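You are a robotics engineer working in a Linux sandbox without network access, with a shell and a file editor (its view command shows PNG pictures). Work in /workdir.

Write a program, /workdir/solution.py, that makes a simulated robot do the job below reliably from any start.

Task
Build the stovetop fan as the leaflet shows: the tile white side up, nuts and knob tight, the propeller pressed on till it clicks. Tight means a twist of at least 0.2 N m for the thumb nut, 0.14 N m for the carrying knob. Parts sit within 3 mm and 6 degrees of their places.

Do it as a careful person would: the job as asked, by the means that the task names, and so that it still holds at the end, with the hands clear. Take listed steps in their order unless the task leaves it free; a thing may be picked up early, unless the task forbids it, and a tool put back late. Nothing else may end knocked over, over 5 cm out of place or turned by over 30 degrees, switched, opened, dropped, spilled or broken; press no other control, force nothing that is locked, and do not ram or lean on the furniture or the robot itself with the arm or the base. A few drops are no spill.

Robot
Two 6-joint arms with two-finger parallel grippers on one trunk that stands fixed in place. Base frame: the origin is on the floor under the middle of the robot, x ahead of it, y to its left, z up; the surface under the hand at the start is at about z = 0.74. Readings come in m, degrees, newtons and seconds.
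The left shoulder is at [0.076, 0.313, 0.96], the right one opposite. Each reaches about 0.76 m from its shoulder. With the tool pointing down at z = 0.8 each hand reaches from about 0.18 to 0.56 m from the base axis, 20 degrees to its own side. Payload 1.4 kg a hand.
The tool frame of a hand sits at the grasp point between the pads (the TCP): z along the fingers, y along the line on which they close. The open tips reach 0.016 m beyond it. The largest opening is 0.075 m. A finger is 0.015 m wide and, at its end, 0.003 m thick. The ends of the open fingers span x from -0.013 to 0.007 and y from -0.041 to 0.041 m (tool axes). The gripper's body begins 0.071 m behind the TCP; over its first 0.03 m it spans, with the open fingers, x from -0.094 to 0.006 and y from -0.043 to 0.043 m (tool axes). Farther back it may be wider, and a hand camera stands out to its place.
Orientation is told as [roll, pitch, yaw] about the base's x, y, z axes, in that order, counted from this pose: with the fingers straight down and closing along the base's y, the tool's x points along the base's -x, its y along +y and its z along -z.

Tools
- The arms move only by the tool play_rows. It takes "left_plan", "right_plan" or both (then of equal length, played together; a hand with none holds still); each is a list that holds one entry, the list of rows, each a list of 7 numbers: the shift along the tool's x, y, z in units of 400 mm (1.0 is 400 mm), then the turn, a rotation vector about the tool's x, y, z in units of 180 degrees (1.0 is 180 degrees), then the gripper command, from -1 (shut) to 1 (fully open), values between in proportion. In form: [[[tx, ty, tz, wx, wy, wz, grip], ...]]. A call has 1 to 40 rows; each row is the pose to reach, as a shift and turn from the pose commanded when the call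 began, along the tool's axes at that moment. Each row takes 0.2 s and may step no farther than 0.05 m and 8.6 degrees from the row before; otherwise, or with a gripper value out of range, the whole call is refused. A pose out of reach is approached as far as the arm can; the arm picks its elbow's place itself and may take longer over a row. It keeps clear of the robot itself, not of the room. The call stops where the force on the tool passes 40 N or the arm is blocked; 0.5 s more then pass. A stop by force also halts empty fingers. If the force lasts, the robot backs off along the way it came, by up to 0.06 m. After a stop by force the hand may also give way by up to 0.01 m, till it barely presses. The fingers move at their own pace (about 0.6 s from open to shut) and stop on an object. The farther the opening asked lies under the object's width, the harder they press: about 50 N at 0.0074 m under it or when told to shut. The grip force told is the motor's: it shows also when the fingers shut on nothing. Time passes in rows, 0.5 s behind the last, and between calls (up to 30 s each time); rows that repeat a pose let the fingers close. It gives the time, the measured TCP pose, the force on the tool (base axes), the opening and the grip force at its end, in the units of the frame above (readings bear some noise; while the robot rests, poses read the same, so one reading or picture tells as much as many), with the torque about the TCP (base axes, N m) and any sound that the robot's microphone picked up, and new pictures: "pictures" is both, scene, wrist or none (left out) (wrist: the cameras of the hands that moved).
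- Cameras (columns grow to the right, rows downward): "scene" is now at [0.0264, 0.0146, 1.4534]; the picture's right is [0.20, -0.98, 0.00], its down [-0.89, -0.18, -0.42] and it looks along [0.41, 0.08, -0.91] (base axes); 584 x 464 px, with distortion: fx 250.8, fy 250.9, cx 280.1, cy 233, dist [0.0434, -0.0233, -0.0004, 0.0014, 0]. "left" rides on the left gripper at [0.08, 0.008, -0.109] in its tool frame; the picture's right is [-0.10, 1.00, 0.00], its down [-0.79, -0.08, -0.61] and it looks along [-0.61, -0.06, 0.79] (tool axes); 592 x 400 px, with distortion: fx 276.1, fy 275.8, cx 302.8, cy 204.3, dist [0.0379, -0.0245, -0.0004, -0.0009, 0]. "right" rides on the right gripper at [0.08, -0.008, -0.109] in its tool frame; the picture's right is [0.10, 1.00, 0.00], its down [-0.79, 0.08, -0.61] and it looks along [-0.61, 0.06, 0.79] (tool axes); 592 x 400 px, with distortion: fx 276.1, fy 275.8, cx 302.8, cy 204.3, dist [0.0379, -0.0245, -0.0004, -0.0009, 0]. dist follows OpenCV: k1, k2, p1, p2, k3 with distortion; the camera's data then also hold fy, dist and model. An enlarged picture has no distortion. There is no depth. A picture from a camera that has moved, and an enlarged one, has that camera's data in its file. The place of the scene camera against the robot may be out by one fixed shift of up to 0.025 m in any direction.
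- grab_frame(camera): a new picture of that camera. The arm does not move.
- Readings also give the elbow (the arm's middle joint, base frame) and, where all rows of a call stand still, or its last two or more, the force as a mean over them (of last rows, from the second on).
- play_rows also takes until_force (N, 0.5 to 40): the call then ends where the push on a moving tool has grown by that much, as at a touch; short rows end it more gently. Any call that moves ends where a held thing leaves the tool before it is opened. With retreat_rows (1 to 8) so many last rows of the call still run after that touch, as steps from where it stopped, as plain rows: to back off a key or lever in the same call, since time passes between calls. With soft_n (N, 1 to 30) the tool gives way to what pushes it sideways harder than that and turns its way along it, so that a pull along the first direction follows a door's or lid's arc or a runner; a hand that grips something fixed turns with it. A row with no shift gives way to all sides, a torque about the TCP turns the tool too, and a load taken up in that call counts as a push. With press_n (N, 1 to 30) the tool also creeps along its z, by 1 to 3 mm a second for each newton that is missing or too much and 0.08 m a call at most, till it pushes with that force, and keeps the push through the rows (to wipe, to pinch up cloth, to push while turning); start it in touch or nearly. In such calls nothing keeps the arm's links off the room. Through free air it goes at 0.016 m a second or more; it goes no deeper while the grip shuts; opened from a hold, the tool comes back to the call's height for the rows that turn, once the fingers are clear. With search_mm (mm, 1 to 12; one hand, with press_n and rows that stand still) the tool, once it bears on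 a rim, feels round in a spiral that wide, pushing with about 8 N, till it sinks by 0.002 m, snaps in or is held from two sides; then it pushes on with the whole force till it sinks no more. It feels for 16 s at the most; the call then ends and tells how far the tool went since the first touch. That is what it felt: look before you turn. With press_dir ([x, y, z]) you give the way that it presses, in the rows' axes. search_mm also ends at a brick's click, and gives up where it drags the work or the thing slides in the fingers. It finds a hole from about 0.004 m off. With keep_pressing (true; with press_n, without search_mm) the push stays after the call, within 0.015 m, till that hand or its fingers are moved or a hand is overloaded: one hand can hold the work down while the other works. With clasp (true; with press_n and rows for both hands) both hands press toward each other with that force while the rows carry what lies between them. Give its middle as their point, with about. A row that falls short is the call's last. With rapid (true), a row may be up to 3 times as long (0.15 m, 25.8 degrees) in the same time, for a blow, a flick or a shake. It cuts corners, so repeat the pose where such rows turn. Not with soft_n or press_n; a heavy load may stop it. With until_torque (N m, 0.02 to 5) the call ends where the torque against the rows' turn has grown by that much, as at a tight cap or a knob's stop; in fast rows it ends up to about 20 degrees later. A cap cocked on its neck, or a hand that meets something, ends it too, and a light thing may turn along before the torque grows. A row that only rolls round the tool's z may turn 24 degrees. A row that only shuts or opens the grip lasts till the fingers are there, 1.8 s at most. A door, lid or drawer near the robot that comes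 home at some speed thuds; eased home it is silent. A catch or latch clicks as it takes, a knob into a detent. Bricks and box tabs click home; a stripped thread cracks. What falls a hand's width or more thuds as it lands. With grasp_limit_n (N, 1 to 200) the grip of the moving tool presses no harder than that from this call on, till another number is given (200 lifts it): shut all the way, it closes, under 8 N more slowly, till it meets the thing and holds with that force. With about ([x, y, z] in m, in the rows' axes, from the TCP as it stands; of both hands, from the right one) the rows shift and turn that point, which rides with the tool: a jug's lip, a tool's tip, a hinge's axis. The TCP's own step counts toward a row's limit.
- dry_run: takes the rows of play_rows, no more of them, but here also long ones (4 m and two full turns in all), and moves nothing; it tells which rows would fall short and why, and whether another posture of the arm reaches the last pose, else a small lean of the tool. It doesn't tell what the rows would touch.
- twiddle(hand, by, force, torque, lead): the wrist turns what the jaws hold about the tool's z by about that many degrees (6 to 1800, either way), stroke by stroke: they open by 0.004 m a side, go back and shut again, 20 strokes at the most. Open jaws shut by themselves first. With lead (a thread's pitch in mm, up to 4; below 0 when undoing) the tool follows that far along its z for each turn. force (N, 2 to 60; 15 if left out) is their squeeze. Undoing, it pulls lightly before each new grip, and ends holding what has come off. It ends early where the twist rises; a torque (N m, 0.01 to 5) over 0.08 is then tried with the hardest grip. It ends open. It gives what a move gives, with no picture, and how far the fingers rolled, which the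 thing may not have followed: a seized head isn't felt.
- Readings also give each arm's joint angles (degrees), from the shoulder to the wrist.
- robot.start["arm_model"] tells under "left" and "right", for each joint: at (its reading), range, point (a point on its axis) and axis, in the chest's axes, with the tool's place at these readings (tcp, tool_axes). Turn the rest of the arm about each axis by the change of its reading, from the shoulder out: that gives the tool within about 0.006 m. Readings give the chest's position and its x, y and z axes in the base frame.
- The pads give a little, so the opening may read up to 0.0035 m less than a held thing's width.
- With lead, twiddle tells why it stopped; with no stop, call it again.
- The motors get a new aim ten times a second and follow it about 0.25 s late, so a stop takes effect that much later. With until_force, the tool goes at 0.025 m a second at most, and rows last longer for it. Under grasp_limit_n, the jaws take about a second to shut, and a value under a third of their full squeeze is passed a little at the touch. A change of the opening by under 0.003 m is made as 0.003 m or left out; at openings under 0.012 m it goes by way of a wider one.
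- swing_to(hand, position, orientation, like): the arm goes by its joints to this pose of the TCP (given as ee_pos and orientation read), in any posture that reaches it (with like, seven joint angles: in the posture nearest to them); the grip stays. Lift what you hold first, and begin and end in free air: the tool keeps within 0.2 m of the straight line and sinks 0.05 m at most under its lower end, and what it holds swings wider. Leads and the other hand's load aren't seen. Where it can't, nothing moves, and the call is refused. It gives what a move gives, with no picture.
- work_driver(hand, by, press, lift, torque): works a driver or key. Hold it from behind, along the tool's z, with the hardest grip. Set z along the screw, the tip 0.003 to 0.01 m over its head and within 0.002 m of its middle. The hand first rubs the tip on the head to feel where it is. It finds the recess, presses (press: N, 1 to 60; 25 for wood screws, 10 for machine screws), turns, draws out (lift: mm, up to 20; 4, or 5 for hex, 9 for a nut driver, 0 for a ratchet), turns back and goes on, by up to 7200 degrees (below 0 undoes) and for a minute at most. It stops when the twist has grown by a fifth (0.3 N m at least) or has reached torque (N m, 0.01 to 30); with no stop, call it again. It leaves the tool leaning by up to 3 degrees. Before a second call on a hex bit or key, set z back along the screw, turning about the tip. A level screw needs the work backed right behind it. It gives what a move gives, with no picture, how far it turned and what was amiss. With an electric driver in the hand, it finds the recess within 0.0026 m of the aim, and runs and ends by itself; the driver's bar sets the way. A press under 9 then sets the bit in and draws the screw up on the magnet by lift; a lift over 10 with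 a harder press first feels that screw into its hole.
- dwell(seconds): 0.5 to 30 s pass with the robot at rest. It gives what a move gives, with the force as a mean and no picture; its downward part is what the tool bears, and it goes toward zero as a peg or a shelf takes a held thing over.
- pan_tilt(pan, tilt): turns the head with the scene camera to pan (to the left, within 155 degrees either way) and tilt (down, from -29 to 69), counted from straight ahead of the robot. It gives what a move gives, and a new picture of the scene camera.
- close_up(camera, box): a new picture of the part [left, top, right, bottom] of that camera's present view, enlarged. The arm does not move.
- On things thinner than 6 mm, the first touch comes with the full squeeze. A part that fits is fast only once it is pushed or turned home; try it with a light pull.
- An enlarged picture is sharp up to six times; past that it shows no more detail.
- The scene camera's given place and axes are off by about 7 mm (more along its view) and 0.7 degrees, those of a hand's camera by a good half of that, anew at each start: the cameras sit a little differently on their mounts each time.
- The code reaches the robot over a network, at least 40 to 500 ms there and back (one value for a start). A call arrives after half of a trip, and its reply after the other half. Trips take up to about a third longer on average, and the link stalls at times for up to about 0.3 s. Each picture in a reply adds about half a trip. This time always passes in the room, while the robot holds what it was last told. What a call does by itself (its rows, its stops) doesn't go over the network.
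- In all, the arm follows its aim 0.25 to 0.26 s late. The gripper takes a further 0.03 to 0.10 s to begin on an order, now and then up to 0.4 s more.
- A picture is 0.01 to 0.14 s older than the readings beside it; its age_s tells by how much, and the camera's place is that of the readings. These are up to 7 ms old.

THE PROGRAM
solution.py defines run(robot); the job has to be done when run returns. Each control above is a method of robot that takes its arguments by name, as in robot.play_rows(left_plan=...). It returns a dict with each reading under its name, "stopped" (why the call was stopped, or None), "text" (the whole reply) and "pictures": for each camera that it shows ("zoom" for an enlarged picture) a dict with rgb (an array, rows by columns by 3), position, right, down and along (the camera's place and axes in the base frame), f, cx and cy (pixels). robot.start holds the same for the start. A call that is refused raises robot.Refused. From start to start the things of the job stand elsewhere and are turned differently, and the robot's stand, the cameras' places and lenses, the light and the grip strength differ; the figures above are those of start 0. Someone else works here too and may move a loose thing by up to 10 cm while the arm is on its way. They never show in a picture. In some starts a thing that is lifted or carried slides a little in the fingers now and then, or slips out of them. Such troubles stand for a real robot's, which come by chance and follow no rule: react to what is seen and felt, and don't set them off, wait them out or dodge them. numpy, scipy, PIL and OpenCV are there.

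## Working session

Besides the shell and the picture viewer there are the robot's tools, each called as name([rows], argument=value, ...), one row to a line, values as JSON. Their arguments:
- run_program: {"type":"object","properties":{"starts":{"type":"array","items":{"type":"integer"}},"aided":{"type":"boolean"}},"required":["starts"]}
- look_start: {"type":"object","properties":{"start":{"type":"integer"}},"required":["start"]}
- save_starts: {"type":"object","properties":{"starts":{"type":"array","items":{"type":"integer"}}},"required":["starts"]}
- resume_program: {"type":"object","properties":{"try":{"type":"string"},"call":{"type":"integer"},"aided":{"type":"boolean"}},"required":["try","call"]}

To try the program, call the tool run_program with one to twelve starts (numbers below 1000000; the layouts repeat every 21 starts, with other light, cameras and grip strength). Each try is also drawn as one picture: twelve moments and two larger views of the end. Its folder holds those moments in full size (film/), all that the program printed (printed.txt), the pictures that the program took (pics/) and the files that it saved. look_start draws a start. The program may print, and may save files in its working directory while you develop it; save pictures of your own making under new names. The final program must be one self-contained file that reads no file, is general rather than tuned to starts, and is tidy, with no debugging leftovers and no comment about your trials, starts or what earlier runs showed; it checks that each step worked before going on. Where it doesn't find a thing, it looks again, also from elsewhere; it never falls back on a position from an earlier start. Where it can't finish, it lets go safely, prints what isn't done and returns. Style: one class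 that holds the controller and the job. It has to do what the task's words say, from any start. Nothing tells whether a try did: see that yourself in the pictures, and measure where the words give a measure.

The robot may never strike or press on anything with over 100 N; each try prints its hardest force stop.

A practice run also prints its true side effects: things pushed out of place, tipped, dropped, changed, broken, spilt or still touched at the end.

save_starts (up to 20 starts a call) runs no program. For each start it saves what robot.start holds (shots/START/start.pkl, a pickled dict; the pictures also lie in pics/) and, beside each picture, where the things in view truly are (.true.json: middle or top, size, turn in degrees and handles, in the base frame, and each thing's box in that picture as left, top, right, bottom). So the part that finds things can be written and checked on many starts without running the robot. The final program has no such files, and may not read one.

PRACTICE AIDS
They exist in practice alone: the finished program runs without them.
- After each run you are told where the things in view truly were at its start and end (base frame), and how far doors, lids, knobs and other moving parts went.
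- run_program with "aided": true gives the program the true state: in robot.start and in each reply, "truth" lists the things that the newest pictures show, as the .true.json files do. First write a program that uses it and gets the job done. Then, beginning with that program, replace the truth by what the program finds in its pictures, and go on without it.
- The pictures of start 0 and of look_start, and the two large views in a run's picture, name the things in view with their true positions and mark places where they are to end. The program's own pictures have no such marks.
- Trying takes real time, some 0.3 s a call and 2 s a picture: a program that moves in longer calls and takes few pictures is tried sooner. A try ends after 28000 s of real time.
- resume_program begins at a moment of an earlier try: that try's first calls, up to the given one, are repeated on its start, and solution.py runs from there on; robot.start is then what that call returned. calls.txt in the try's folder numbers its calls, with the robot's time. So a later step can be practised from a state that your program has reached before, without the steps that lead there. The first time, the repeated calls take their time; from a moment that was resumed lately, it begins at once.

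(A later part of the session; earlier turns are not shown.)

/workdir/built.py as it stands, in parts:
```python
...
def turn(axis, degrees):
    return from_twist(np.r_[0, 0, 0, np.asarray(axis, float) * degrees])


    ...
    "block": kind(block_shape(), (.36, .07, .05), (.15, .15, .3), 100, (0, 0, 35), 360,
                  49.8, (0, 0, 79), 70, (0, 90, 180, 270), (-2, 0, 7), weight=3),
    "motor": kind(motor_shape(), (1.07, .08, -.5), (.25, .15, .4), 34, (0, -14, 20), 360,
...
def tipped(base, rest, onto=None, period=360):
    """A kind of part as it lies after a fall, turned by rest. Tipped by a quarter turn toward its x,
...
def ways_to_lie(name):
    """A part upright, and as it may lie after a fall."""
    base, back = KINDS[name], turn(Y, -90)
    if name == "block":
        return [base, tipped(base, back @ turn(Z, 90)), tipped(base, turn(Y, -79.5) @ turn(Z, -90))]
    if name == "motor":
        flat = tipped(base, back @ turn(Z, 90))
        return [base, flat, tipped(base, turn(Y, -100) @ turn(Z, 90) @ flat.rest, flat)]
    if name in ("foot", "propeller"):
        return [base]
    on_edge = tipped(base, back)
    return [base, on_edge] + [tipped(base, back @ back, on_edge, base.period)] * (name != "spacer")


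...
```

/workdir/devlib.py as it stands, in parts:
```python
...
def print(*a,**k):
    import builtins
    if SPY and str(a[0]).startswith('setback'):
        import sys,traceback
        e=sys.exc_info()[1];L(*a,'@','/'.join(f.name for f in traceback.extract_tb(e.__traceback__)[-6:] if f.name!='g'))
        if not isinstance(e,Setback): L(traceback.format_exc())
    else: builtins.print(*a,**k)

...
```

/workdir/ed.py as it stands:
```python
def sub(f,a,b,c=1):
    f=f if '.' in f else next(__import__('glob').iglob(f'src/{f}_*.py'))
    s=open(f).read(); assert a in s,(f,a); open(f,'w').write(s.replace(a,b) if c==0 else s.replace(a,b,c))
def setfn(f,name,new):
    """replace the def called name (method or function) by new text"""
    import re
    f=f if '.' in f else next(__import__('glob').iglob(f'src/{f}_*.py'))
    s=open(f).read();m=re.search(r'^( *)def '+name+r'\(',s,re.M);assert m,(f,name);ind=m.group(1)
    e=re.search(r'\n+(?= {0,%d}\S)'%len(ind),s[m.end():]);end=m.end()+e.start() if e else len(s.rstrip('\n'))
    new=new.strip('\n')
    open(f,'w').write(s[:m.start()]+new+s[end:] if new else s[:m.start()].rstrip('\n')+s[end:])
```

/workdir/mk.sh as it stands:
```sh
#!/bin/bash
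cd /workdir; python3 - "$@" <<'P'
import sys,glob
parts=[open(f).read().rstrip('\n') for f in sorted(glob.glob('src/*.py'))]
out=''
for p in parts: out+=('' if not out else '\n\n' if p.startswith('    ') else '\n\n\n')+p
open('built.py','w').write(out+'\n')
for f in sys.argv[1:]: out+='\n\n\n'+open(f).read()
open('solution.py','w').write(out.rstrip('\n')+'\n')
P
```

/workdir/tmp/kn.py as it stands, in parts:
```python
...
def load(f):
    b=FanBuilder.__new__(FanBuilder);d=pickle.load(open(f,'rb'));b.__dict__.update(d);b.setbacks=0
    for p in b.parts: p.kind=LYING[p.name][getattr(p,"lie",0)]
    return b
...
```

```bash
cd /workdir; grep -E "STEP|setback|PICK|FAILED|EXAMINE|TIP_OVER|MAKE_|fit block" runs/075_start47/log.txt | head -48 | cut -c1-130; grep -n "TRUE block" -B12 runs/070_start3/log.txt | grep -E "fit|TRUE" | sed -n 1,40p | cut -c1-150 | tail -14
```

```text
[393 720s]   fit block q=0.39 at [422.65 127.42 730.92] yaw 15.0 tilt 1.0 d [  24.88   -2.21   -9.08   -0.26    1.43 -160.97]
[393 720s]   fit block- q=0.37 at [393.07 110.99 732.89] yaw 15.1 tilt 0.3 d [  67.44   15.15   -7.11    0.16   -0.35 -160.89]
[393 720s]   fit block-- q=0.85 at [386.39 107.8  739.29] yaw 14.9 tilt 0.3 d [  71.63   18.37   -0.71   -0.37   -0.29 -161.06]
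[393 720s] STEP 6 the finned block cpu 11
[393 720s] EXAMINE block
[395 742s]   fit block q=0.29 at [395.79 128.   730.82] yaw 119.6 tilt 0.4 d [ 12.85 -19.1   -9.18  -0.31   0.22 -56.43]
[395 742s]   fit block- q=0.42 at [439.52  69.74 746.55] yaw 118.3 tilt 0.4 d [-22.53  38.55   6.55  -0.3    0.34 -57.69]
[395 742s]   fit block-- q=0.71 at [385.61 109.41 738.52] yaw 14.7 tilt 0.4 d [  31.04    3.75   -1.48    0.5    -0.21 -161.34]
[395 742s] TIP_OVER block
[395 742s] PICK block ('left', 0, 0) [385.61 109.41]
[398 753s]   fit block-- q=0.82 at [383.15 108.45 738.83] yaw 14.5 tilt 0.6 d [-2.62 -0.31  0.3  -0.24  0.26 -0.19]
[400 756s]   fit block-- q=0.82 at [383.9  108.49 739.24] yaw 14.5 tilt 0.6 d [ 0.73 -0.15  0.42 -0.08  0.03  0.06]
[402 759s]   fit block-- q=0.83 at [384.13 108.41 738.96] yaw 14.6 tilt 1.0 d [ 0.21 -0.13 -0.28  0.04  0.34  0.08]
[404 761s]   fit block-- q=0.82 at [384.42 108.93 738.68] yaw 14.6 tilt 1.0 d [ 0.41  0.43 -0.28 -0.02  0.03  0.  ]
[406 764s]   fit block-- q=0.83 at [383.98 109.3  739.12] yaw 14.4 tilt 1.2 d [-0.48  0.06  0.77  0.08  1.25 -0.48]
[408 767s]   fit block-- q=0.71 at [383.79 109.55 789.6 ] yaw 14.4 tilt 1.4 d [ 0.08 -0.04  0.07 -0.05 -0.1   0.01]
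[408 767s]   fit block-- q=0.71 at [383.79 109.55 789.59] yaw 14.4 tilt 1.4 d [ 0.08 -0.04  0.06 -0.05 -0.09  0.01]
[408 767s]   fit block-- q=0.71 at [383.8  109.56 789.6 ] yaw 14.4 tilt 1.4 d [ 0.08 -0.03  0.07 -0.04 -0.1   0.  ]
[410 771s]   fit block-- q=0.77 at [377.57 161.36 770.34] yaw -3.2 tilt 0.0 d [-0.01  0.07  0.04  0.07 -0.02  0.01]
[416 780s]   fit block-- q=0.83 at [380.87 159.81 739.15] yaw -3.4 tilt 0.9 d [-0.08  0.33 -0.85 -0.06  0.87  0.1 ]
[416 780s] PICK block ('right', np.int64(0), np.float64(50.0)) [380.87 159.81]
[420 796s]   fit block-- q=0.80 at [383.58 162.41 747.35] yaw -3.4 tilt 1.3 d [ 2.42  2.75  8.24  1.31 -0.81  0.03]
[422 799s]   fit block-- q=0.82 at [383.17 162.71 747.46] yaw -3.3 tilt 1.3 d [-0.43  0.27  0.1   0.03  0.04  0.13]
[424 801s]   fit block-- q=0.77 at [383.66 162.3  747.43] yaw -3.4 tilt 1.3 d [ 0.52 -0.38 -0.02 -0.02 -0.06 -0.14]
[426 804s]   fit block-- q=0.74 at [383.62 162.15 747.26] yaw -3.3 tilt 0.8 d [ 0.16  0.78 -0.32  0.93  0.27  0.01]
[428 807s]   fit block-- q=0.85 at [374.26 160.26 788.03] yaw -3.5 tilt 0.8 d [-0.32  0.05 -0.    0.2  -0.05 -0.1 ]
[431 821s]   fit block q=0.43 at [ 381.09 -196.4   771.83] yaw -3.5 tilt 0.1 d [ 0.02  0.29 -0.72  0.29  0.06  0.15]
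[431 821s]   fit block q=0.46 at [ 381.09 -195.14  770.8 ] yaw -2.7 tilt 0.7 d [-0.05  1.55 -1.75  0.85 -0.05  0.93]
[431 821s]   fit block q=0.76 at [ 380.75 -202.82  771.92] yaw -2.7 tilt 4.0 d [ 0.09 -6.14 -0.66 -3.84  0.04  0.94]
[437 831s]   fit block q=0.79 at [ 381.11 -199.28  741.21] yaw -3.3 tilt 0.2 d [-0.72  1.2   1.21 -0.17  0.11  0.26]
[439 837s]   fit block q=0.71 at [ 381.04 -199.25  736.89] yaw -4.0 tilt 0.3 d [-0.07  0.03 -4.32 -0.09 -0.02 -0.73]
[439 837s]   fit block q=0.71 at [ 381.07 -199.25  736.86] yaw -4.1 tilt 0.3 d [ 0.03  0.01 -0.03 -0.01  0.01 -0.  ]
[439 837s]   fit block q=0.71 at [ 381.11 -199.22  736.8 ] yaw 175.9 tilt 0.3 d [-0.07 -0.04 -0.09  0.05 -0.02 -0.02]
[439 837s] PICK block ('left', 0, 55) [ 381.04 -199.25]
[443 857s]   fit block q=0.62 at [ 380.34 -194.62  741.63] yaw 4.8 tilt 0.7 d [-1.04  4.55  4.76 -0.14  0.53  8.82]
[445 861s]   fit block q=0.66 at [ 379.22 -195.2   741.69] yaw 4.3 tilt 2.1 d [-1.16 -0.49  0.05  0.16  1.41 -0.47]
[447 864s]   fit block q=0.82 at [ 380.82 -197.54  743.47] yaw -3.3 tilt 1.3 d [ 1.35 -2.46  1.82  0.25 -0.8  -7.59]
[449 867s]   fit block q=0.85 at [ 382.99 -196.42  743.81] yaw -2.9 tilt 0.9 d [ 2.1   1.24  0.4   0.   -0.37  0.34]
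[451 869s]   fit block q=0.85 at [ 383.07 -196.68  743.88] yaw -3.1 tilt 0.7 d [ 0.09 -0.26  0.07 -0.03 -0.25 -0.11]
[452 871s] setback: the fingers do not hold the block @ bring/fetch/hop/pick/pick/inspect
[457 882s]   fit block q=0.80 at [ 384.15 -211.02  785.46] yaw -57.5 tilt 3.1 d [-0.32 -2.38  0.58 -1.94  0.19 -1.24]
[463 891s]   fit block q=0.69 at [ 382.46 -201.83  741.93] yaw -54.3 tilt 2.7 d [-1.78  1.21  1.93  0.31  2.7   3.04]
[479 901s]   fit block q=0.75 at [ 381.19 -200.58  738.1 ] yaw -57.9 tilt 0.2 d [ -6.16  11.8   -1.9   -0.06   0.25 126.09]
[479 901s]   fit block- q=0.30 at [ 414.32 -182.13  747.22] yaw -146.3 tilt 0.8 d [-23.38  -7.79   7.22   0.31   0.75  37.74]
[479 901s]   fit block-- q=0.33 at [ 363.7  -209.18  743.11] yaw 32.3 tilt 0.3 d [  23.11   23.18    3.11   -0.19    0.33 -143.74]
[479 901s] EXAMINE block
[481 922s]   fit block q=0.85 at [ 378.9  -202.26  736.82] yaw -58.4 tilt 0.5 d [  0.22   0.78  -3.18   0.04  -0.56 125.6 ]
[481 922s]   fit block- q=0.39 at [ 388.47 -196.18  735.47] yaw -148.2 tilt 0.1 d [ 3.12 -8.35 -4.53 -0.06 -0.   35.8 ]
203:[235 467s] TRUE block [0.456, 0.117, 0.79] -44.0 0 [0.15, 0.059, 0.101]
241-[280 561s]   fit fan q=0.85 at [462.38 120.41 742.63] yaw 70.7 tilt 0.5 d [-0.01 -0.38 -0.01 -0.02 -0.02 -0.03]
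242-[282 564s]   fit fan q=0.85 at [461.66 120.3  742.52] yaw 70.6 tilt 0.4 d [ 0.08  2.21  0.1   1.44 -0.34  0.67]
244-[284 567s]   fit fan q=0.84 at [459.5  115.78 789.53] yaw 71.0 tilt 0.8 d [ 0.12 -0.01 -0.05  0.    0.06  0.04]
246-[287 586s]   fit block-- q=0.78 at [ 339.62 -359.26  771.82] yaw 96.6 tilt 0.8 d [ 0.14 -0.01 -0.26 -0.05  0.06  0.09]
250-[293 596s]   fit block-- q=0.80 at [ 338.53 -357.72  741.14] yaw 96.0 tilt 1.1 d [-1.31  1.    1.14  0.89 -0.57  0.07]
252:[295 601s] TRUE block [0.334, -0.332, 0.769] 6.0 90 [0.15, 0.059, 0.101]
263-[309 641s]   fit block-- q=0.83 at [ 339.04 -356.86  741.18] yaw 96.1 tilt 1.0 d [-0.23 -0.29  0.21  0.03  0.12 -0.01]
265-[311 644s]   fit block-- q=0.79 at [ 339.71 -356.39  740.91] yaw 96.2 tilt 1.1 d [ 0.39 -0.72 -0.26  0.1   0.05  0.1 ]
266-[313 647s]   fit block-- q=0.81 at [ 338.38 -356.36  741.13] yaw 95.3 tilt 0.9 d [ 0.25  0.19  0.36  0.57 -0.24 -0.98]
268-[315 650s]   fit block-- q=0.78 at [ 342.07 -362.85  790.82] yaw 95.1 tilt 0.6 d [ 0.11 -0.1  -0.22 -0.1  -0.1   0.  ]
270-[318 661s]   fit block q=0.85 at [ 340.46 -355.25  769.44] yaw 38.0 tilt 1.3 d [-0.06  0.36  0.21 -0.07 -0.03  0.13]
274-[324 672s]   fit block q=0.83 at [ 339.57 -361.92  737.36] yaw 37.0 tilt 0.8 d [-2.73  1.86 -2.64  0.45  0.62 -0.03]
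275:[325 672s] TRUE block [0.338, -0.364, 0.79] 37.0 0 [0.15, 0.059, 0.101]
```

```bash
cd /workdir; python3 - <<'E'
import pickle,glob,re
for r in sorted(glob.glob('runs/07[1-5]_start*')):
    try: kd=pickle.load(open(r+'/kd.pkl','rb'))
    except Exception: continue
    L=open(r+'/log.txt').read()
    for m in re.finditer(r"\[(\d+) \d+s\] PICK block \('(\w+)', (?:np.int64\()?(\d+)\)?, (?:np.float64\()?(-?\d+)",L):
        n=int(m[1]);az=int(m[3]);t=int(m[4])
        w=next((k[-1] for k in kd if n<k[0]<n+25 and k[1]==m[2] and k[-1]<62 and k[-2]>20),None)
        if az%180==0 and t>=30: print(r[5:],m[2],az,t,w and round(w,1))
E
grep -E "setback|PICK|STEP|DONE" runs/075_start47/log.txt | cut -c1-150
```

```text
071_start11 left 0 60 51.7
071_start2 left 0 45 51.7
071_start6 left 0 50 51.8
071_start8 left 0 70 51.8
072_start13 left 180 50 51.7
072_start16 left 180 35 51.6
072_start17 left 180 40 51.8
073_start23 left 0 45 51.6
073_start27 left 0 50 51.6
073_start34 left 180 50 51.7
073_start38 left 180 45 51.7
074_start29 left 0 70 51.8
074_start32 left 0 55 51.7
074_start37 left 180 35 51.5
074_start47 left 0 50 None
074_start47 left 0 50 None
074_start47 right 180 55 None
074_start47 left 0 50 None
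075_start47 right 0 50 48.1
075_start47 left 0 55 52.5
075_start47 left 0 35 51.7
[393 720s] STEP 6 the finned block cpu 11
[395 742s] PICK block ('left', 0, 0) [385.61 109.41]
[416 780s] PICK block ('right', np.int64(0), np.float64(50.0)) [380.87 159.81]
[439 837s] PICK block ('left', 0, 55) [ 381.04 -199.25]
[452 871s] setback: the fingers do not hold the block @ bring/fetch/hop/pick/pick/inspect
[483 931s] PICK block ('left', 0, 35) [ 379.01 -202.23]
[503 978s] PICK block ('left', 0, 20) [502.02  80.02]
[554 1047s] STEP 7 the first thumb nut cpu 63
[554 1047s] PICK nut ('right', 40, 30) [ 418.13 -120.06]
[713 1478s] DONE cpu 79
```

```bash
cd /workdir; python3 - <<'E'
from ed import *
sub('c','''        return [base, tipped(base, back @ turn(Z, 90)), tipped(base, turn(Y, -79.5) @ turn(Z, -90))]
''','''        return [base, *[tipped(base, turn(Y, -lean) @ turn(Z, yaw)) for lean, yaw in ((90, 90), (90, -90), (79.5, -90))]]
''')
sub('c','''(0, 90, 180, 270), (-2, 0, 7), weight=3),''','''(0, 90, 180, 270), (-2, 0, 7), widest=51.8, weight=3),''')
E
./mk.sh; awk 'length>120{print NR": "length}' built.py; grep -n "widest" built.py | cut -c1-140; grep -n "setback" -B14 -A6 runs/074_start41/log.txt | sed -n '/right arm was stopped/,+0p;' | head -2 | cut -c1-100;  awk -F'[][ ]' '$2>=1178 && $2<=1196' runs/074_start41/log.txt | grep -v "  fit" | cut -c1-230
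```

```text
344: 121
284:         slack=(2.5, 4), widest=None, weight=0, stand_off=0, nearer=0):
286:    same after a turn by its period (0: any turn). It is that wide where it is gripped (or widest,
295:                           widest=widest or width, weight=weight, top=shape["point"][gripped, 2].max(),
305:                  49.8, (0, 0, 79), 70, (0, 90, 180, 270), (-2, 0, 7), widest=51.8, weight=3),
307:                  30, (0, -18, 15), 4, (90,), (0, 0, 10), widest=38),
335:                  apply(rest, base.grip) + grip, 2.5, azimuths, base.pad, widest=base.widest, weight=base.weight)
1523:        if arm.width < 3 or strict and not part.kind.width - 5 < arm.width < part.kind.widest + 2.5:
916:[1194 2123s] setback: the right arm was stopped: stopped in row 4 (right hand): the arm was bloc
[1180 2106s]     mv r motor d [ -0.1 -10.5  -0.3  10.8  -0.1  -0.1] err [ 0.16  0.24  0.44 -0.25  0.08  0.04] mm [-2.8  0.1 -3.5] F [-0.6 -0.5 -1.1] sag [-0.1  0.1  0.1  0.2 -0.2 -0.1]
[1182 2112s]     mv r motor d [ 36.  -21.3 -10.9  31.5  11.7  14.4] err [-0.35  0.56 -0.46  0.75 -0.64 -0.43] mm [ 0.5 -0.8 -2.6] F [2.  1.1 0.5] sag [-0.1  0.4 -0.1  0.6 -0.2 -0.1]
[1184 2112s] WATCH motor [ 2.55 -0.29 49.15] tilt [0.3 1.3] yaw 0.3 q 0.85 fan [342.8  17.  744.3] [-0.1  0.7]
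[1185 2116s]     mv r motor d [  1.5  -2.8   9.  -11.3   2.3   0.4] err [ 0.15 -0.53  0.58 -0.14  0.02  0.39] mm [-2.2 -1.  -0.1] F [ 0.5 -1.1 -0.4] sag [-0.1  0.2  0.1  0.5 -0.2 -0.1]
[1187 2116s] WATCH motor [-0.26 -2.98  5.63] tilt [ 0.2 -0.1] yaw -0.2 q 0.84 fan [342.6  17.2 745. ] [-0.1  0.8]
[1188 2118s]     mv r motor d [ 0.   0.8  0.  -1.2  0.2 -0.3] err [-0.02  0.19  0.06 -0.12  0.23  0.1 ] mm [ 0.6 -0.4 -1.3] F [ 1.3  0.7 -0.2] sag [-0.1  0.3  0.1  0.5 -0.1 -0. ]
[1190 2118s] WATCH motor [0.77 0.3  1.94] tilt [-0.2 -0.1] yaw -0.2 q 0.83 fan [342.6  17.3 745.5] [-0.2  0.9]
[1191 2120s]     mv r motor d [0. 0. 0. 0. 0. 0.] err [-0.03  0.16 -0.09 -0.75  0.3  -0.19] mm [2.4 1.4 1.8] F [-0.2 -0.4 -1. ] sag [-0.1  0.3  0.1  0.5 -0.1 -0. ]
[1193 2120s] WATCH motor [0.82 1.3  6.67] tilt [-0.1 -0.9] yaw -0.3 q 0.84 fan [344.9  16.6 745.8] [0.1 1. ]
[1194 2123s] play_rows {} -> stops so far: 1 | stopped in row 4 (right hand): the arm was blocked; the commanded pose is now the measured one
[1194 2123s] setback: the right arm was stopped: stopped in row 4 (right hand): the arm was blocked; the commanded pose is now the measured one @ fit/slot_in/nudge/follow/follow/insist
```

```bash
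cd /workdir; awk -F'[][ ]' '$2>=236 && $2<=330' runs/074_start35/log.txt | grep -E "WATCH|MEASURE|setback|PICK|REVIEW|STEP|TRUE" | cut -c1-200
```

```text
[236 411s] WATCH tile [0.8  0.68 5.16] tilt [-0.2  0.4] yaw 90.5 q 0.87 fan [344.4  22.4 741.2] [-0.2 -0.7]
[239 413s] WATCH tile [1.01 0.75 5.15] tilt [-0.2  0.4] yaw 90.4 q 0.87 fan [344.6  22.1 741.4] [-0.1 -0.7]
[242 416s] WATCH tile [1.08 0.82 5.19] tilt [-0.2  0.3] yaw 90.4 q 0.87 fan [344.5  22.1 741.3] [-0.1 -0.7]
[245 418s] WATCH tile [-2.51  0.33 -3.48] tilt [1.4 0.4] yaw 90.1 q 0.86 fan [344.3  22.3 741.4] [-0.  -0.7]
[247 418s] WATCH tile [0.1  2.94 1.54] tilt [-1.8 -2.9] yaw 90.2 q 0.87 fan [344.3  22.3 741.4] [-0.1 -0.7]
[250 422s] WATCH tile [-0.76  2.14  2.08] tilt [-4. -4.] yaw 90.5 q 0.84 fan [343.   21.3 741.3] [-0.3 -0.8]
[252 422s] WATCH tile [-0.81  2.11  2.08] tilt [-4. -4.] yaw 90.4 q 0.85 fan [343.   21.3 741.4] [-0.3 -0.8]
[255 425s] WATCH tile [-0.79  2.1   2.19] tilt [-4.  -4.1] yaw 90.4 q 0.85 fan [342.6  21.3 741.4] [-0.3 -0.8]
[257 425s] WATCH tile [-0.78  2.07  2.13] tilt [-4. -4.] yaw 90.3 q 0.85 fan [342.7  21.3 741.4] [-0.3 -0.8]
[260 428s] WATCH tile [-0.91  2.09  2.46] tilt [-4.7 -4.2] yaw 90.3 q 0.85 fan [342.6  21.4 741.2] [-0.4 -0.8]
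[262 428s] WATCH tile [-0.85  2.07  2.43] tilt [-4.7 -4.3] yaw 90.3 q 0.85 fan [342.6  21.3 741.2] [-0.4 -0.8]
[265 432s] WATCH tile [-0.83  2.03  2.58] tilt [-4.7 -4.7] yaw 90.3 q 0.85 fan [342.1  21.4 741.4] [-0.4 -0.9]
[267 432s] WATCH tile [-0.82  2.03  2.6 ] tilt [-4.7 -4.7] yaw 90.3 q 0.84 fan [342.1  21.4 741.4] [-0.4 -0.9]
[270 435s] WATCH tile [-0.79  2.    2.7 ] tilt [-4.9 -4.7] yaw 90.0 q 0.87 fan [337.   20.  741.3] [-0.4 -0.9]
[272 435s] WATCH tile [-0.77  1.98  2.7 ] tilt [-4.9 -4.8] yaw 90.0 q 0.87 fan [337.   20.  741.3] [-0.4 -0.9]
[275 438s] WATCH tile [-0.84  2.01  2.69] tilt [-5.1 -4.7] yaw 90.1 q 0.87 fan [331.3  18.7 741.1] [-0.4 -0.9]
[284 450s] MEASURE tile [ 2.72  0.75  0.98 -1.53 -3.79  0.46]
[284 450s] setback: the tile does not sit in its place @ attempt/<lambda>/fit/confirm
[305 458s] REVIEW tile
[311 482s] MEASURE tile [-0.5   2.67  1.53  3.87 -0.13  0.24]
[311 482s] PICK tile ('left', 0, 0) [336.06  21.42]
[326 508s] WATCH tile [ 2.39 -0.3  25.68] tilt [ 0.1 -0.7] yaw -0.4 q 0.86 fan [332.6  20.1 741.6] [-0.2 -0.7]
[329 512s] WATCH tile [-1.12  1.68  6.7 ] tilt [0.9 0.3] yaw 0.3 q 0.87 fan [332.4  18.6 741.8] [-0.  -0.7]
```

```bash
cd /workdir; python3 - <<'E'
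from ed import *
sub('c','''        return [base, *[tipped(base, turn(Y, -lean) @ turn(Z, yaw)) for lean, yaw in ((90, 90), (90, -90), (79.5, -90))]]
''','''        rests = ((90, 90), (90, -90), (79.5, -90))    # on its back, flat on its pocket, or propped up by it
        return [base, *[tipped(base, turn(Y, -lean) @ turn(Z, yaw)) for lean, yaw in rests]]
''')
E
./mk.sh; awk 'length>120{print NR": "length}' built.py; cmp built.py solution.py; OMP_NUM_THREADS=1 python3 mock.py 10 7 | cut -c1-250; grep -nE "open\(|pickle|truth|print\(" solution.py; rm -rf src_v9; cp -r src src_v9; cp solution.py final_v9.py
```

```text
10 r cpu38 gap(87, 'block6') clip(0, 'tile3', 'withdraw') mot:r90/10 >(460,-80) foo:l0/10 >(345,20) the:l105/0 >(500,120) spa:l135/50 >(540,80) spa:l0/40 >(540,320) blo:l90/60 >(540,160) kno:l120/20 >(540,320) pro:r30/40 >(540,-120)
7 r cpu40 gap(80, 'foot1') clip(0, 'tile3', 'withdraw') mot:r90/10 >(500,-40) nut:r40/0 >(420,-120) foo:l180/0 >(420,80) foo:r180/30 >(345,20) the:l165/0 >(420,160) blo:l90/45 >(540,200) nut:l160/50 >(540,80)
2134:                print(f"setback: {setback}")
2150:        print("not done: " + ", ".join(left) if left else "the fan is built")
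```

```bash
cd /workdir && ls && cmp solution.py final_v9.py && wc solution.py && ls runs | tail -5
```

```text
__pycache__
ba.py
ba2.py
ba3.py
ba_f.py
built.py
cal1.py
cal2.py
dev_a.py
dev_b.py
dev_c.py
dev_data.py
dev_nut.py
dev_r.py
dev_servo.py
devlib.py
ed.py
feas.py
final_v9.py
fl.py
kin.py
lg
mk.sh
mock.py
mock2.py
models2.py
models_cal.py
mont.py
off.py
pics
plot.py
runs
shots
site_eval.py
solution.py
src
src_v1
src_v2
src_v3
src_v4
src_v5
src_v6
src_v7
src_v8
src_v9
st.py
start0
t.py
t2.py
tmp
views.py
  2154  13866 113564 solution.py
074_start43
074_start46
074_start47
074_start52
075_start47
```

run_program(starts=[100,101,102,103,104,105,106,107,108,109,110,111])

```text
start 100: the program ran to its end; ended at 2711 s after 1431 calls; force stops 0; side effects: none; picture: runs/076_start100/film.png
truly, at the start (base frame, m): fan foot middle [0.412, 0.127, 0.791], turned -35.0 degrees; round thermometer middle [0.457, 0.362, 0.747], turned 119.0 degrees; thermo tile middle [0.762, 0.378, 0.745], turned -59.0 degrees; finned block middle [0.62, 0.158, 0.79], turned 179.0 degrees; fan motor middle [0.401, -0.014, 0.755], turned -62.0 degrees; insulating spacer middle [0.664, 0.273, 0.745], turned -164.0 degrees; insulating spacer middle [0.533, 0.353, 0.745], turned -90.0 degrees; thumb nut middle [0.458, -0.09, 0.747], turned 153.0 degrees; thumb nut middle [0.531, -0.249, 0.747], turned 81.0 degrees; carrying knob middle [0.5, 0.499, 0.754], turned -60.0 degrees; propeller middle [0.728, -0.301, 0.755], turned -96.0 degrees
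truly, at the end (base frame, m): fan foot middle [0.326, 0.002, 0.791], turned -47.0 degrees; round thermometer middle [0.297, -0.024, 0.755], turned 110.0 degrees; thermo tile middle [0.339, 0.014, 0.819], turned -137.0 degrees; finned block middle [0.338, 0.012, 0.874], turned -47.0 degrees; fan motor middle [0.305, -0.019, 0.878], turned -47.0 degrees; insulating spacer middle [0.381, -0.029, 0.819], turned -148.0 degrees; thumb nut middle [0.299, 0.059, 0.838], turned 99.0 degrees; thumb nut middle [0.38, -0.03, 0.838], turned 167.0 degrees; carrying knob middle [0.34, 0.014, 0.93], turned -132.0 degrees; propeller middle [0.288, -0.035, 0.877], turned -40.0 degrees
setback: the left arm was stopped: stopped in row 6 (left hand): the held thing left the tool; the commanded pose is now the measured one
the fan is built

start 101: the program ran to its end; ended at 2545 s after 1574 calls; force stops 0; side effects: none; picture: runs/076_start101/film.png
truly, at the start (base frame, m): fan foot middle [0.609, -0.14, 0.791], turned -100.0 degrees; round thermometer middle [0.416, 0.021, 0.747], turned 6.0 degrees; thermo tile middle [0.361, -0.102, 0.745], turned 52.0 degrees; finned block middle [0.632, 0.171, 0.79], turned 132.0 degrees; fan motor middle [0.476, -0.207, 0.755], turned -119.0 degrees; insulating spacer middle [0.489, 0.199, 0.745], turned 163.0 degrees; insulating spacer middle [0.655, 0.06, 0.745], turned -10.0 degrees; thumb nut middle [0.555, -0.021, 0.747], turned 4.0 degrees; thumb nut middle [0.389, -0.285, 0.747], turned -6.0 degrees; carrying knob middle [0.476, -0.015, 0.754], turned 62.0 degrees; propeller middle [0.538, -0.365, 0.755], turned -42.0 degrees
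truly, at the end (base frame, m): fan foot middle [0.32, 0.01, 0.791], turned -43.0 degrees; round thermometer middle [0.293, -0.018, 0.755], turned -47.0 degrees; finned block middle [0.331, 0.021, 0.874], turned -43.0 degrees; fan motor middle [0.3, -0.011, 0.878], turned -43.0 degrees; insulating spacer middle [0.376, -0.017, 0.819], turned 88.0 degrees; thumb nut middle [0.289, 0.065, 0.838], turned -46.0 degrees; thumb nut middle [0.376, -0.017, 0.838], turned 83.0 degrees; carrying knob middle [0.333, 0.023, 0.93], turned 80.0 degrees; propeller middle [0.284, -0.029, 0.877], turned -44.0 degrees
setback: the foot is not between the fingers
the fan is built

start 102: the program ran to its end; ended at 2788 s after 1620 calls; force stops 0; side effects: none; picture: runs/076_start102/film.png
truly, at the start (base frame, m): fan foot middle [0.627, -0.033, 0.791], turned 7.0 degrees; round thermometer middle [0.591, 0.318, 0.747], turned 136.0 degrees; thermo tile middle [0.444, 0.234, 0.745], turned -140.0 degrees; finned block middle [0.571, 0.161, 0.79], turned -67.0 degrees; fan motor middle [0.468, -0.042, 0.755], turned -52.0 degrees; insulating spacer middle [0.691, 0.261, 0.745], turned -103.0 degrees; insulating spacer middle [0.705, 0.17, 0.745], turned -102.0 degrees; thumb nut middle [0.506, 0.028, 0.747], turned 130.0 degrees; thumb nut middle [0.385, -0.018, 0.747], turned -160.0 degrees; carrying knob middle [0.351, 0.306, 0.754], turned -156.0 degrees; propeller middle [0.533, -0.254, 0.755], turned -57.0 degrees
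truly, at the end (base frame, m): fan foot middle [0.345, -0.008, 0.791], turned -45.0 degrees; round thermometer middle [0.317, -0.036, 0.755], turned 136.0 degrees; thermo tile middle [0.358, 0.005, 0.819], turned 135.0 degrees; finned block middle [0.356, 0.002, 0.874], turned -45.0 degrees; fan motor middle [0.325, -0.03, 0.878], turned -45.0 degrees; insulating spacer middle [0.315, 0.047, 0.819], turned -140.0 degrees; thumb nut middle [0.401, -0.037, 0.838], turned 162.0 degrees; thumb nut middle [0.316, 0.047, 0.838], turned -145.0 degrees; carrying knob middle [0.359, 0.004, 0.93], turned 121.0 degrees; propeller middle [0.308, -0.047, 0.877], turned 143.0 degrees
setback: the left arm was stopped: stopped in row 8 (left hand): the arm was blocked; the commanded pose is now the measured one
setback: the left arm was stopped: stopped in row 7 (left hand): the arm was blocked; the commanded pose is now the measured one
the fan is built

start 103: the program ran to its end; ended at 2244 s after 1365 calls; force stops 0; side effects: none; picture: runs/076_start103/film.png
truly, at the start (base frame, m): fan foot middle [0.58, 0.016, 0.791], turned 8.0 degrees; round thermometer middle [0.372, 0.14, 0.747], turned -157.0 degrees; thermo tile middle [0.396, -0.072, 0.745], turned -126.0 degrees; finned block middle [0.588, 0.357, 0.79], turned -58.0 degrees; fan motor middle [0.523, -0.184, 0.755], turned -105.0 degrees; insulating spacer middle [0.396, 0.308, 0.745], turned -179.0 degrees; insulating spacer middle [0.546, 0.229, 0.745], turned -171.0 degrees; thumb nut middle [0.43, 0.045, 0.747], turned -178.0 degrees; thumb nut middle [0.418, -0.165, 0.747], turned 159.0 degrees; carrying knob middle [0.515, 0.145, 0.754], turned -3.0 degrees; propeller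 middle [0.484, -0.338, 0.755], turned -99.0 degrees
truly, at the end (base frame, m): fan foot middle [0.341, -0.002, 0.791], turned -45.0 degrees; round thermometer middle [0.312, -0.029, 0.755], turned -111.0 degrees; thermo tile middle [0.354, 0.011, 0.819], turned -135.0 degrees; finned block middle [0.352, 0.009, 0.874], turned -45.0 degrees; fan motor middle [0.321, -0.023, 0.878], turned -45.0 degrees; insulating spacer middle [0.311, 0.054, 0.819], turned 139.0 degrees; thumb nut middle [0.396, -0.031, 0.838], turned -82.0 degrees; thumb nut middle [0.312, 0.054, 0.838], turned 108.0 degrees; carrying knob middle [0.355, 0.011, 0.93], turned -27.0 degrees; propeller middle [0.304, -0.04, 0.877], turned -41.0 degrees
the fan is built

start 104: the program ran to its end; ended at 2509 s after 1385 calls; force stops 0; side effects: none; picture: runs/076_start104/film.png
truly, at the start (base frame, m): fan foot middle [0.566, 0.007, 0.791], turned -158.0 degrees; round thermometer middle [0.385, -0.064, 0.747], turned 10.0 degrees; thermo tile middle [0.329, 0.027, 0.745], turned 147.0 degrees; finned block middle [0.64, 0.249, 0.79], turned 134.0 degrees; fan motor middle [0.475, -0.16, 0.755], turned -65.0 degrees; insulating spacer middle [0.375, 0.193, 0.745], turned -164.0 degrees; insulating spacer middle [0.524, 0.341, 0.745], turned -89.0 degrees; thumb nut middle [0.693, -0.06, 0.747], turned 108.0 degrees; thumb nut middle [0.46, -0.264, 0.747], turned 73.0 degrees; carrying knob middle [0.39, 0.131, 0.754], turned -87.0 degrees; propeller middle [0.658, -0.275, 0.755], turned -113.0 degrees
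truly, at the end (base frame, m): fan foot middle [0.365, 0.002, 0.791], turned -43.0 degrees; round thermometer middle [0.338, -0.027, 0.755], turned -47.0 degrees; thermo tile middle [0.377, 0.015, 0.819], turned -133.0 degrees; finned block middle [0.376, 0.012, 0.874], turned -43.0 degrees; fan motor middle [0.345, -0.02, 0.878], turned -43.0 degrees; insulating spacer middle [0.42, -0.025, 0.819], turned 76.0 degrees; insulating spacer middle [0.333, 0.057, 0.819], turned -96.0 degrees; thumb nut middle [0.421, -0.026, 0.838], turned 180.0 degrees; thumb nut middle [0.334, 0.057, 0.838], turned 37.0 degrees; carrying knob middle [0.378, 0.015, 0.93], turned 164.0 degrees; propeller middle [0.329, -0.038, 0.877], turned 136.0 degrees
the fan is built

start 105: the program ran to its end; ended at 2892 s after 1482 calls; force stops 0; side effects: none; picture: runs/076_start105/film.png
truly, at the start (base frame, m): fan foot middle [0.605, 0.02, 0.791], turned -178.0 degrees; round thermometer middle [0.696, 0.174, 0.747], turned -50.0 degrees; thermo tile middle [0.321, 0.418, 0.745], turned -35.0 degrees; finned block middle [0.577, 0.396, 0.79], turned 45.0 degrees; fan motor middle [0.361, 0.083, 0.755], turned -63.0 degrees; insulating spacer middle [0.545, 0.228, 0.745], turned -2.0 degrees; insulating spacer middle [0.414, 0.299, 0.745], turned -24.0 degrees; thumb nut middle [0.404, -0.087, 0.747], turned 116.0 degrees; thumb nut middle [0.371, -0.225, 0.747], turned -102.0 degrees; propeller middle [0.512, -0.232, 0.755], turned -3.0 degrees
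truly, at the end (base frame, m): fan foot middle [0.342, 0.002, 0.791], turned -45.0 degrees; round thermometer middle [0.314, -0.026, 0.755], turned -38.0 degrees; thermo tile middle [0.354, 0.015, 0.819], turned -135.0 degrees; finned block middle [0.353, 0.013, 0.874], turned -45.0 degrees; fan motor middle [0.321, -0.019, 0.878], turned -45.0 degrees; insulating spacer middle [0.397, -0.027, 0.819], turned -32.0 degrees; insulating spacer middle [0.312, 0.058, 0.819], turned -64.0 degrees; thumb nut middle [0.312, 0.058, 0.838], turned 43.0 degrees; thumb nut middle [0.397, -0.027, 0.838], turned -19.0 degrees; carrying knob middle [0.355, 0.015, 0.93], turned -141.0 degrees; propeller middle [0.305, -0.036, 0.877], turned -46.0 degrees
setback: the motor is not where it was
the fan is built

start 106: the program ran to its end; ended at 2571 s after 1501 calls; force stops 0; side effects: none; picture: runs/076_start106/film.png
truly, at the start (base frame, m): fan foot middle [0.314, -0.025, 0.791], turned -60.0 degrees; round thermometer middle [0.57, -0.135, 0.747], turned -151.0 degrees; thermo tile middle [0.479, 0.093, 0.745], turned -38.0 degrees; finned block middle [0.587, 0.217, 0.79], turned -105.0 degrees; fan motor middle [0.453, -0.207, 0.755], turned -101.0 degrees; insulating spacer middle [0.545, 0.029, 0.745], turned 3.0 degrees; insulating spacer middle [0.477, 0.157, 0.745], turned 69.0 degrees; thumb nut middle [0.508, -0.279, 0.747], turned -176.0 degrees; thumb nut middle [0.381, -0.318, 0.747], turned 40.0 degrees; carrying knob middle [0.672, -0.027, 0.754], turned -23.0 degrees; propeller middle [0.539, -0.455, 0.755], turned 47.0 degrees
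truly, at the end (base frame, m): fan foot middle [0.35, 0.001, 0.791], turned -44.0 degrees; round thermometer middle [0.323, -0.027, 0.755], turned -117.0 degrees; thermo tile middle [0.363, 0.015, 0.819], turned -133.0 degrees; finned block middle [0.361, 0.012, 0.874], turned -43.0 degrees; fan motor middle [0.331, -0.021, 0.878], turned -43.0 degrees; insulating spacer middle [0.32, 0.056, 0.819], turned -18.0 degrees; insulating spacer middle [0.406, -0.027, 0.819], turned 138.0 degrees; thumb nut middle [0.406, -0.027, 0.838], turned -77.0 degrees; thumb nut middle [0.32, 0.056, 0.838], turned 13.0 degrees; carrying knob middle [0.364, 0.014, 0.93], turned -47.0 degrees; propeller middle [0.315, -0.039, 0.877], turned -35.0 degrees
setback: the nut is not where it was
setback: the propeller does not click
the fan is built

start 107: the program ran to its end; ended at 2424 s after 1395 calls; force stops 0; side effects: none; picture: runs/076_start107/film.png
truly, at the start (base frame, m): fan foot middle [0.356, -0.014, 0.791], turned 142.0 degrees; round thermometer middle [0.756, 0.263, 0.747], turned 29.0 degrees; thermo tile middle [0.461, 0.175, 0.745], turned -151.0 degrees; finned block middle [0.615, 0.036, 0.79], turned -1.0 degrees; fan motor middle [0.551, -0.128, 0.755], turned -112.0 degrees; insulating spacer middle [0.395, 0.201, 0.745], turned 48.0 degrees; insulating spacer middle [0.622, 0.267, 0.745], turned 167.0 degrees; thumb nut middle [0.389, -0.324, 0.747], turned -48.0 degrees; thumb nut middle [0.409, -0.166, 0.747], turned -136.0 degrees; carrying knob middle [0.342, 0.163, 0.754], turned -82.0 degrees; propeller middle [0.576, -0.281, 0.755], turned -107.0 degrees
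truly, at the end (base frame, m): fan foot middle [0.34, 0.006, 0.791], turned -43.0 degrees; round thermometer middle [0.313, -0.023, 0.755], turned 75.0 degrees; thermo tile middle [0.353, 0.019, 0.819], turned 137.0 degrees; finned block middle [0.351, 0.017, 0.874], turned -43.0 degrees; fan motor middle [0.32, -0.015, 0.878], turned -43.0 degrees; insulating spacer middle [0.397, -0.022, 0.819], turned -70.0 degrees; thumb nut middle [0.396, -0.022, 0.838], turned 54.0 degrees; thumb nut middle [0.309, 0.06, 0.838], turned 171.0 degrees; carrying knob middle [0.353, 0.019, 0.93], turned 130.0 degrees; propeller middle [0.304, -0.033, 0.877], turned 146.0 degrees
setback: the right arm was stopped: stopped in row 6 (right hand): the held thing left the tool; the commanded pose is now the measured one
the fan is built

start 108: the program ran to its end; ended at 2679 s after 1552 calls; force stops 0; side effects: none; picture: runs/076_start108/film.png
truly, at the start (base frame, m): fan foot middle [0.617, -0.009, 0.791], turned 105.0 degrees; round thermometer middle [0.507, 0.334, 0.747], turned -176.0 degrees; thermo tile middle [0.439, -0.01, 0.745], turned -153.0 degrees; finned block middle [0.513, 0.18, 0.79], turned -85.0 degrees; fan motor middle [0.487, -0.082, 0.755], turned -97.0 degrees; insulating spacer middle [0.458, 0.406, 0.745], turned 68.0 degrees; insulating spacer middle [0.658, 0.314, 0.745], turned 132.0 degrees; thumb nut middle [0.361, -0.029, 0.747], turned 6.0 degrees; thumb nut middle [0.44, -0.381, 0.747], turned -153.0 degrees; carrying knob middle [0.597, 0.168, 0.754], turned -151.0 degrees; propeller middle [0.57, -0.27, 0.755], turned 83.0 degrees
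truly, at the end (base frame, m): fan foot middle [0.331, 0.006, 0.791], turned -45.0 degrees; round thermometer middle [0.303, -0.022, 0.755], turned -89.0 degrees; thermo tile middle [0.344, 0.019, 0.819], turned -45.0 degrees; finned block middle [0.342, 0.016, 0.874], turned -45.0 degrees; fan motor middle [0.311, -0.015, 0.878], turned -45.0 degrees; insulating spacer middle [0.388, -0.023, 0.819], turned -90.0 degrees; insulating spacer middle [0.301, 0.061, 0.819], turned 78.0 degrees; thumb nut middle [0.302, 0.061, 0.838], turned -71.0 degrees; thumb nut middle [0.387, -0.023, 0.838], turned -49.0 degrees; carrying knob middle [0.345, 0.019, 0.93], turned -178.0 degrees; propeller middle [0.294, -0.032, 0.877], turned -40.0 degrees
the fan is built

start 109: the program ran to its end; ended at 2232 s after 1307 calls; force stops 0; side effects: none; picture: runs/076_start109/film.png
truly, at the start (base frame, m): fan foot middle [0.456, 0.001, 0.791], turned -179.0 degrees; round thermometer middle [0.489, 0.153, 0.747], turned 2.0 degrees; thermo tile middle [0.633, 0.342, 0.745], turned 94.0 degrees; finned block middle [0.636, 0.094, 0.79], turned 56.0 degrees; fan motor middle [0.601, -0.06, 0.755], turned -95.0 degrees; insulating spacer middle [0.514, 0.382, 0.745], turned -63.0 degrees; insulating spacer middle [0.435, 0.259, 0.745], turned -33.0 degrees; thumb nut middle [0.283, -0.239, 0.747], turned 164.0 degrees; thumb nut middle [0.376, -0.226, 0.747], turned -164.0 degrees; carrying knob middle [0.54, 0.217, 0.754], turned -149.0 degrees; propeller middle [0.547, -0.236, 0.755], turned -109.0 degrees
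truly, at the end (base frame, m): fan foot middle [0.33, 0.002, 0.791], turned -46.0 degrees; round thermometer middle [0.301, -0.026, 0.755], turned -61.0 degrees; thermo tile middle [0.343, 0.015, 0.819], turned 44.0 degrees; finned block middle [0.341, 0.011, 0.874], turned -46.0 degrees; fan motor middle [0.308, -0.019, 0.878], turned -46.0 degrees; insulating spacer middle [0.301, 0.057, 0.819], turned -87.0 degrees; insulating spacer middle [0.384, -0.029, 0.819], turned -162.0 degrees; thumb nut middle [0.302, 0.058, 0.838], turned 45.0 degrees; thumb nut middle [0.385, -0.029, 0.838], turned -65.0 degrees; carrying knob middle [0.343, 0.014, 0.93], turned -179.0 degrees; propeller middle [0.291, -0.036, 0.877], turned 140.0 degrees
setback: the nut is not where it was
the fan is built

start 110: the program ran to its end; ended at 2333 s after 1504 calls; force stops 0; side effects: none; picture: runs/076_start110/film.png
truly, at the start (base frame, m): fan foot middle [0.544, -0.114, 0.791], turned -98.0 degrees; round thermometer middle [0.675, -0.061, 0.747], turned -18.0 degrees; thermo tile middle [0.55, 0.313, 0.745], turned 97.0 degrees; finned block middle [0.736, 0.172, 0.79], turned -101.0 degrees; fan motor middle [0.513, -0.245, 0.755], turned -71.0 degrees; insulating spacer middle [0.465, 0.054, 0.745], turned 142.0 degrees; insulating spacer middle [0.393, 0.096, 0.745], turned -37.0 degrees; thumb nut middle [0.394, -0.095, 0.747], turned -74.0 degrees; thumb nut middle [0.696, -0.179, 0.747], turned -12.0 degrees; carrying knob middle [0.482, 0.348, 0.754], turned 44.0 degrees; propeller middle [0.536, -0.502, 0.755], turned 27.0 degrees
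truly, at the end (base frame, m): fan foot middle [0.342, -0.009, 0.791], turned -44.0 degrees; round thermometer middle [0.315, -0.037, 0.755], turned 27.0 degrees; thermo tile middle [0.354, 0.005, 0.819], turned 46.0 degrees; finned block middle [0.352, 0.002, 0.874], turned -45.0 degrees; fan motor middle [0.321, -0.029, 0.878], turned -45.0 degrees; insulating spacer middle [0.312, 0.046, 0.819], turned 99.0 degrees; insulating spacer middle [0.398, -0.037, 0.819], turned -146.0 degrees; thumb nut middle [0.312, 0.047, 0.838], turned -135.0 degrees; thumb nut middle [0.398, -0.037, 0.838], turned 81.0 degrees; carrying knob middle [0.355, 0.005, 0.93], turned -67.0 degrees; propeller middle [0.303, -0.046, 0.877], turned -37.0 degrees
the fan is built

start 111: the program ran to its end; ended at 2778 s after 1576 calls; force stops 0; side effects: none; picture: runs/076_start111/film.png
truly, at the start (base frame, m): fan foot middle [0.365, -0.003, 0.791], turned 159.0 degrees; round thermometer middle [0.517, 0.303, 0.747], turned 62.0 degrees; thermo tile middle [0.617, 0.026, 0.745], turned -136.0 degrees; finned block middle [0.695, 0.317, 0.79], turned 33.0 degrees; fan motor middle [0.463, -0.164, 0.755], turned -72.0 degrees; insulating spacer middle [0.64, 0.451, 0.745], turned -147.0 degrees; insulating spacer middle [0.328, 0.401, 0.745], turned 71.0 degrees; thumb nut middle [0.611, 0.159, 0.747], turned 111.0 degrees; thumb nut middle [0.32, -0.134, 0.747], turned 79.0 degrees; carrying knob middle [0.448, 0.252, 0.754], turned -140.0 degrees; propeller middle [0.625, -0.155, 0.755], turned -146.0 degrees
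truly, at the end (base frame, m): fan foot middle [0.341, -0.012, 0.791], turned -44.0 degrees; round thermometer middle [0.313, -0.041, 0.755], turned 105.0 degrees; finned block middle [0.352, -0.002, 0.874], turned -44.0 degrees; fan motor middle [0.32, -0.033, 0.878], turned -44.0 degrees; insulating spacer middle [0.31, 0.043, 0.819], turned -101.0 degrees; insulating spacer middle [0.396, -0.04, 0.819], turned -83.0 degrees; thumb nut middle [0.396, -0.041, 0.838], turned 113.0 degrees; thumb nut middle [0.31, 0.043, 0.838], turned 9.0 degrees; carrying knob middle [0.354, 0.001, 0.93], turned -177.0 degrees; propeller middle [0.304, -0.05, 0.877], turned -45.0 degrees
the fan is built
```

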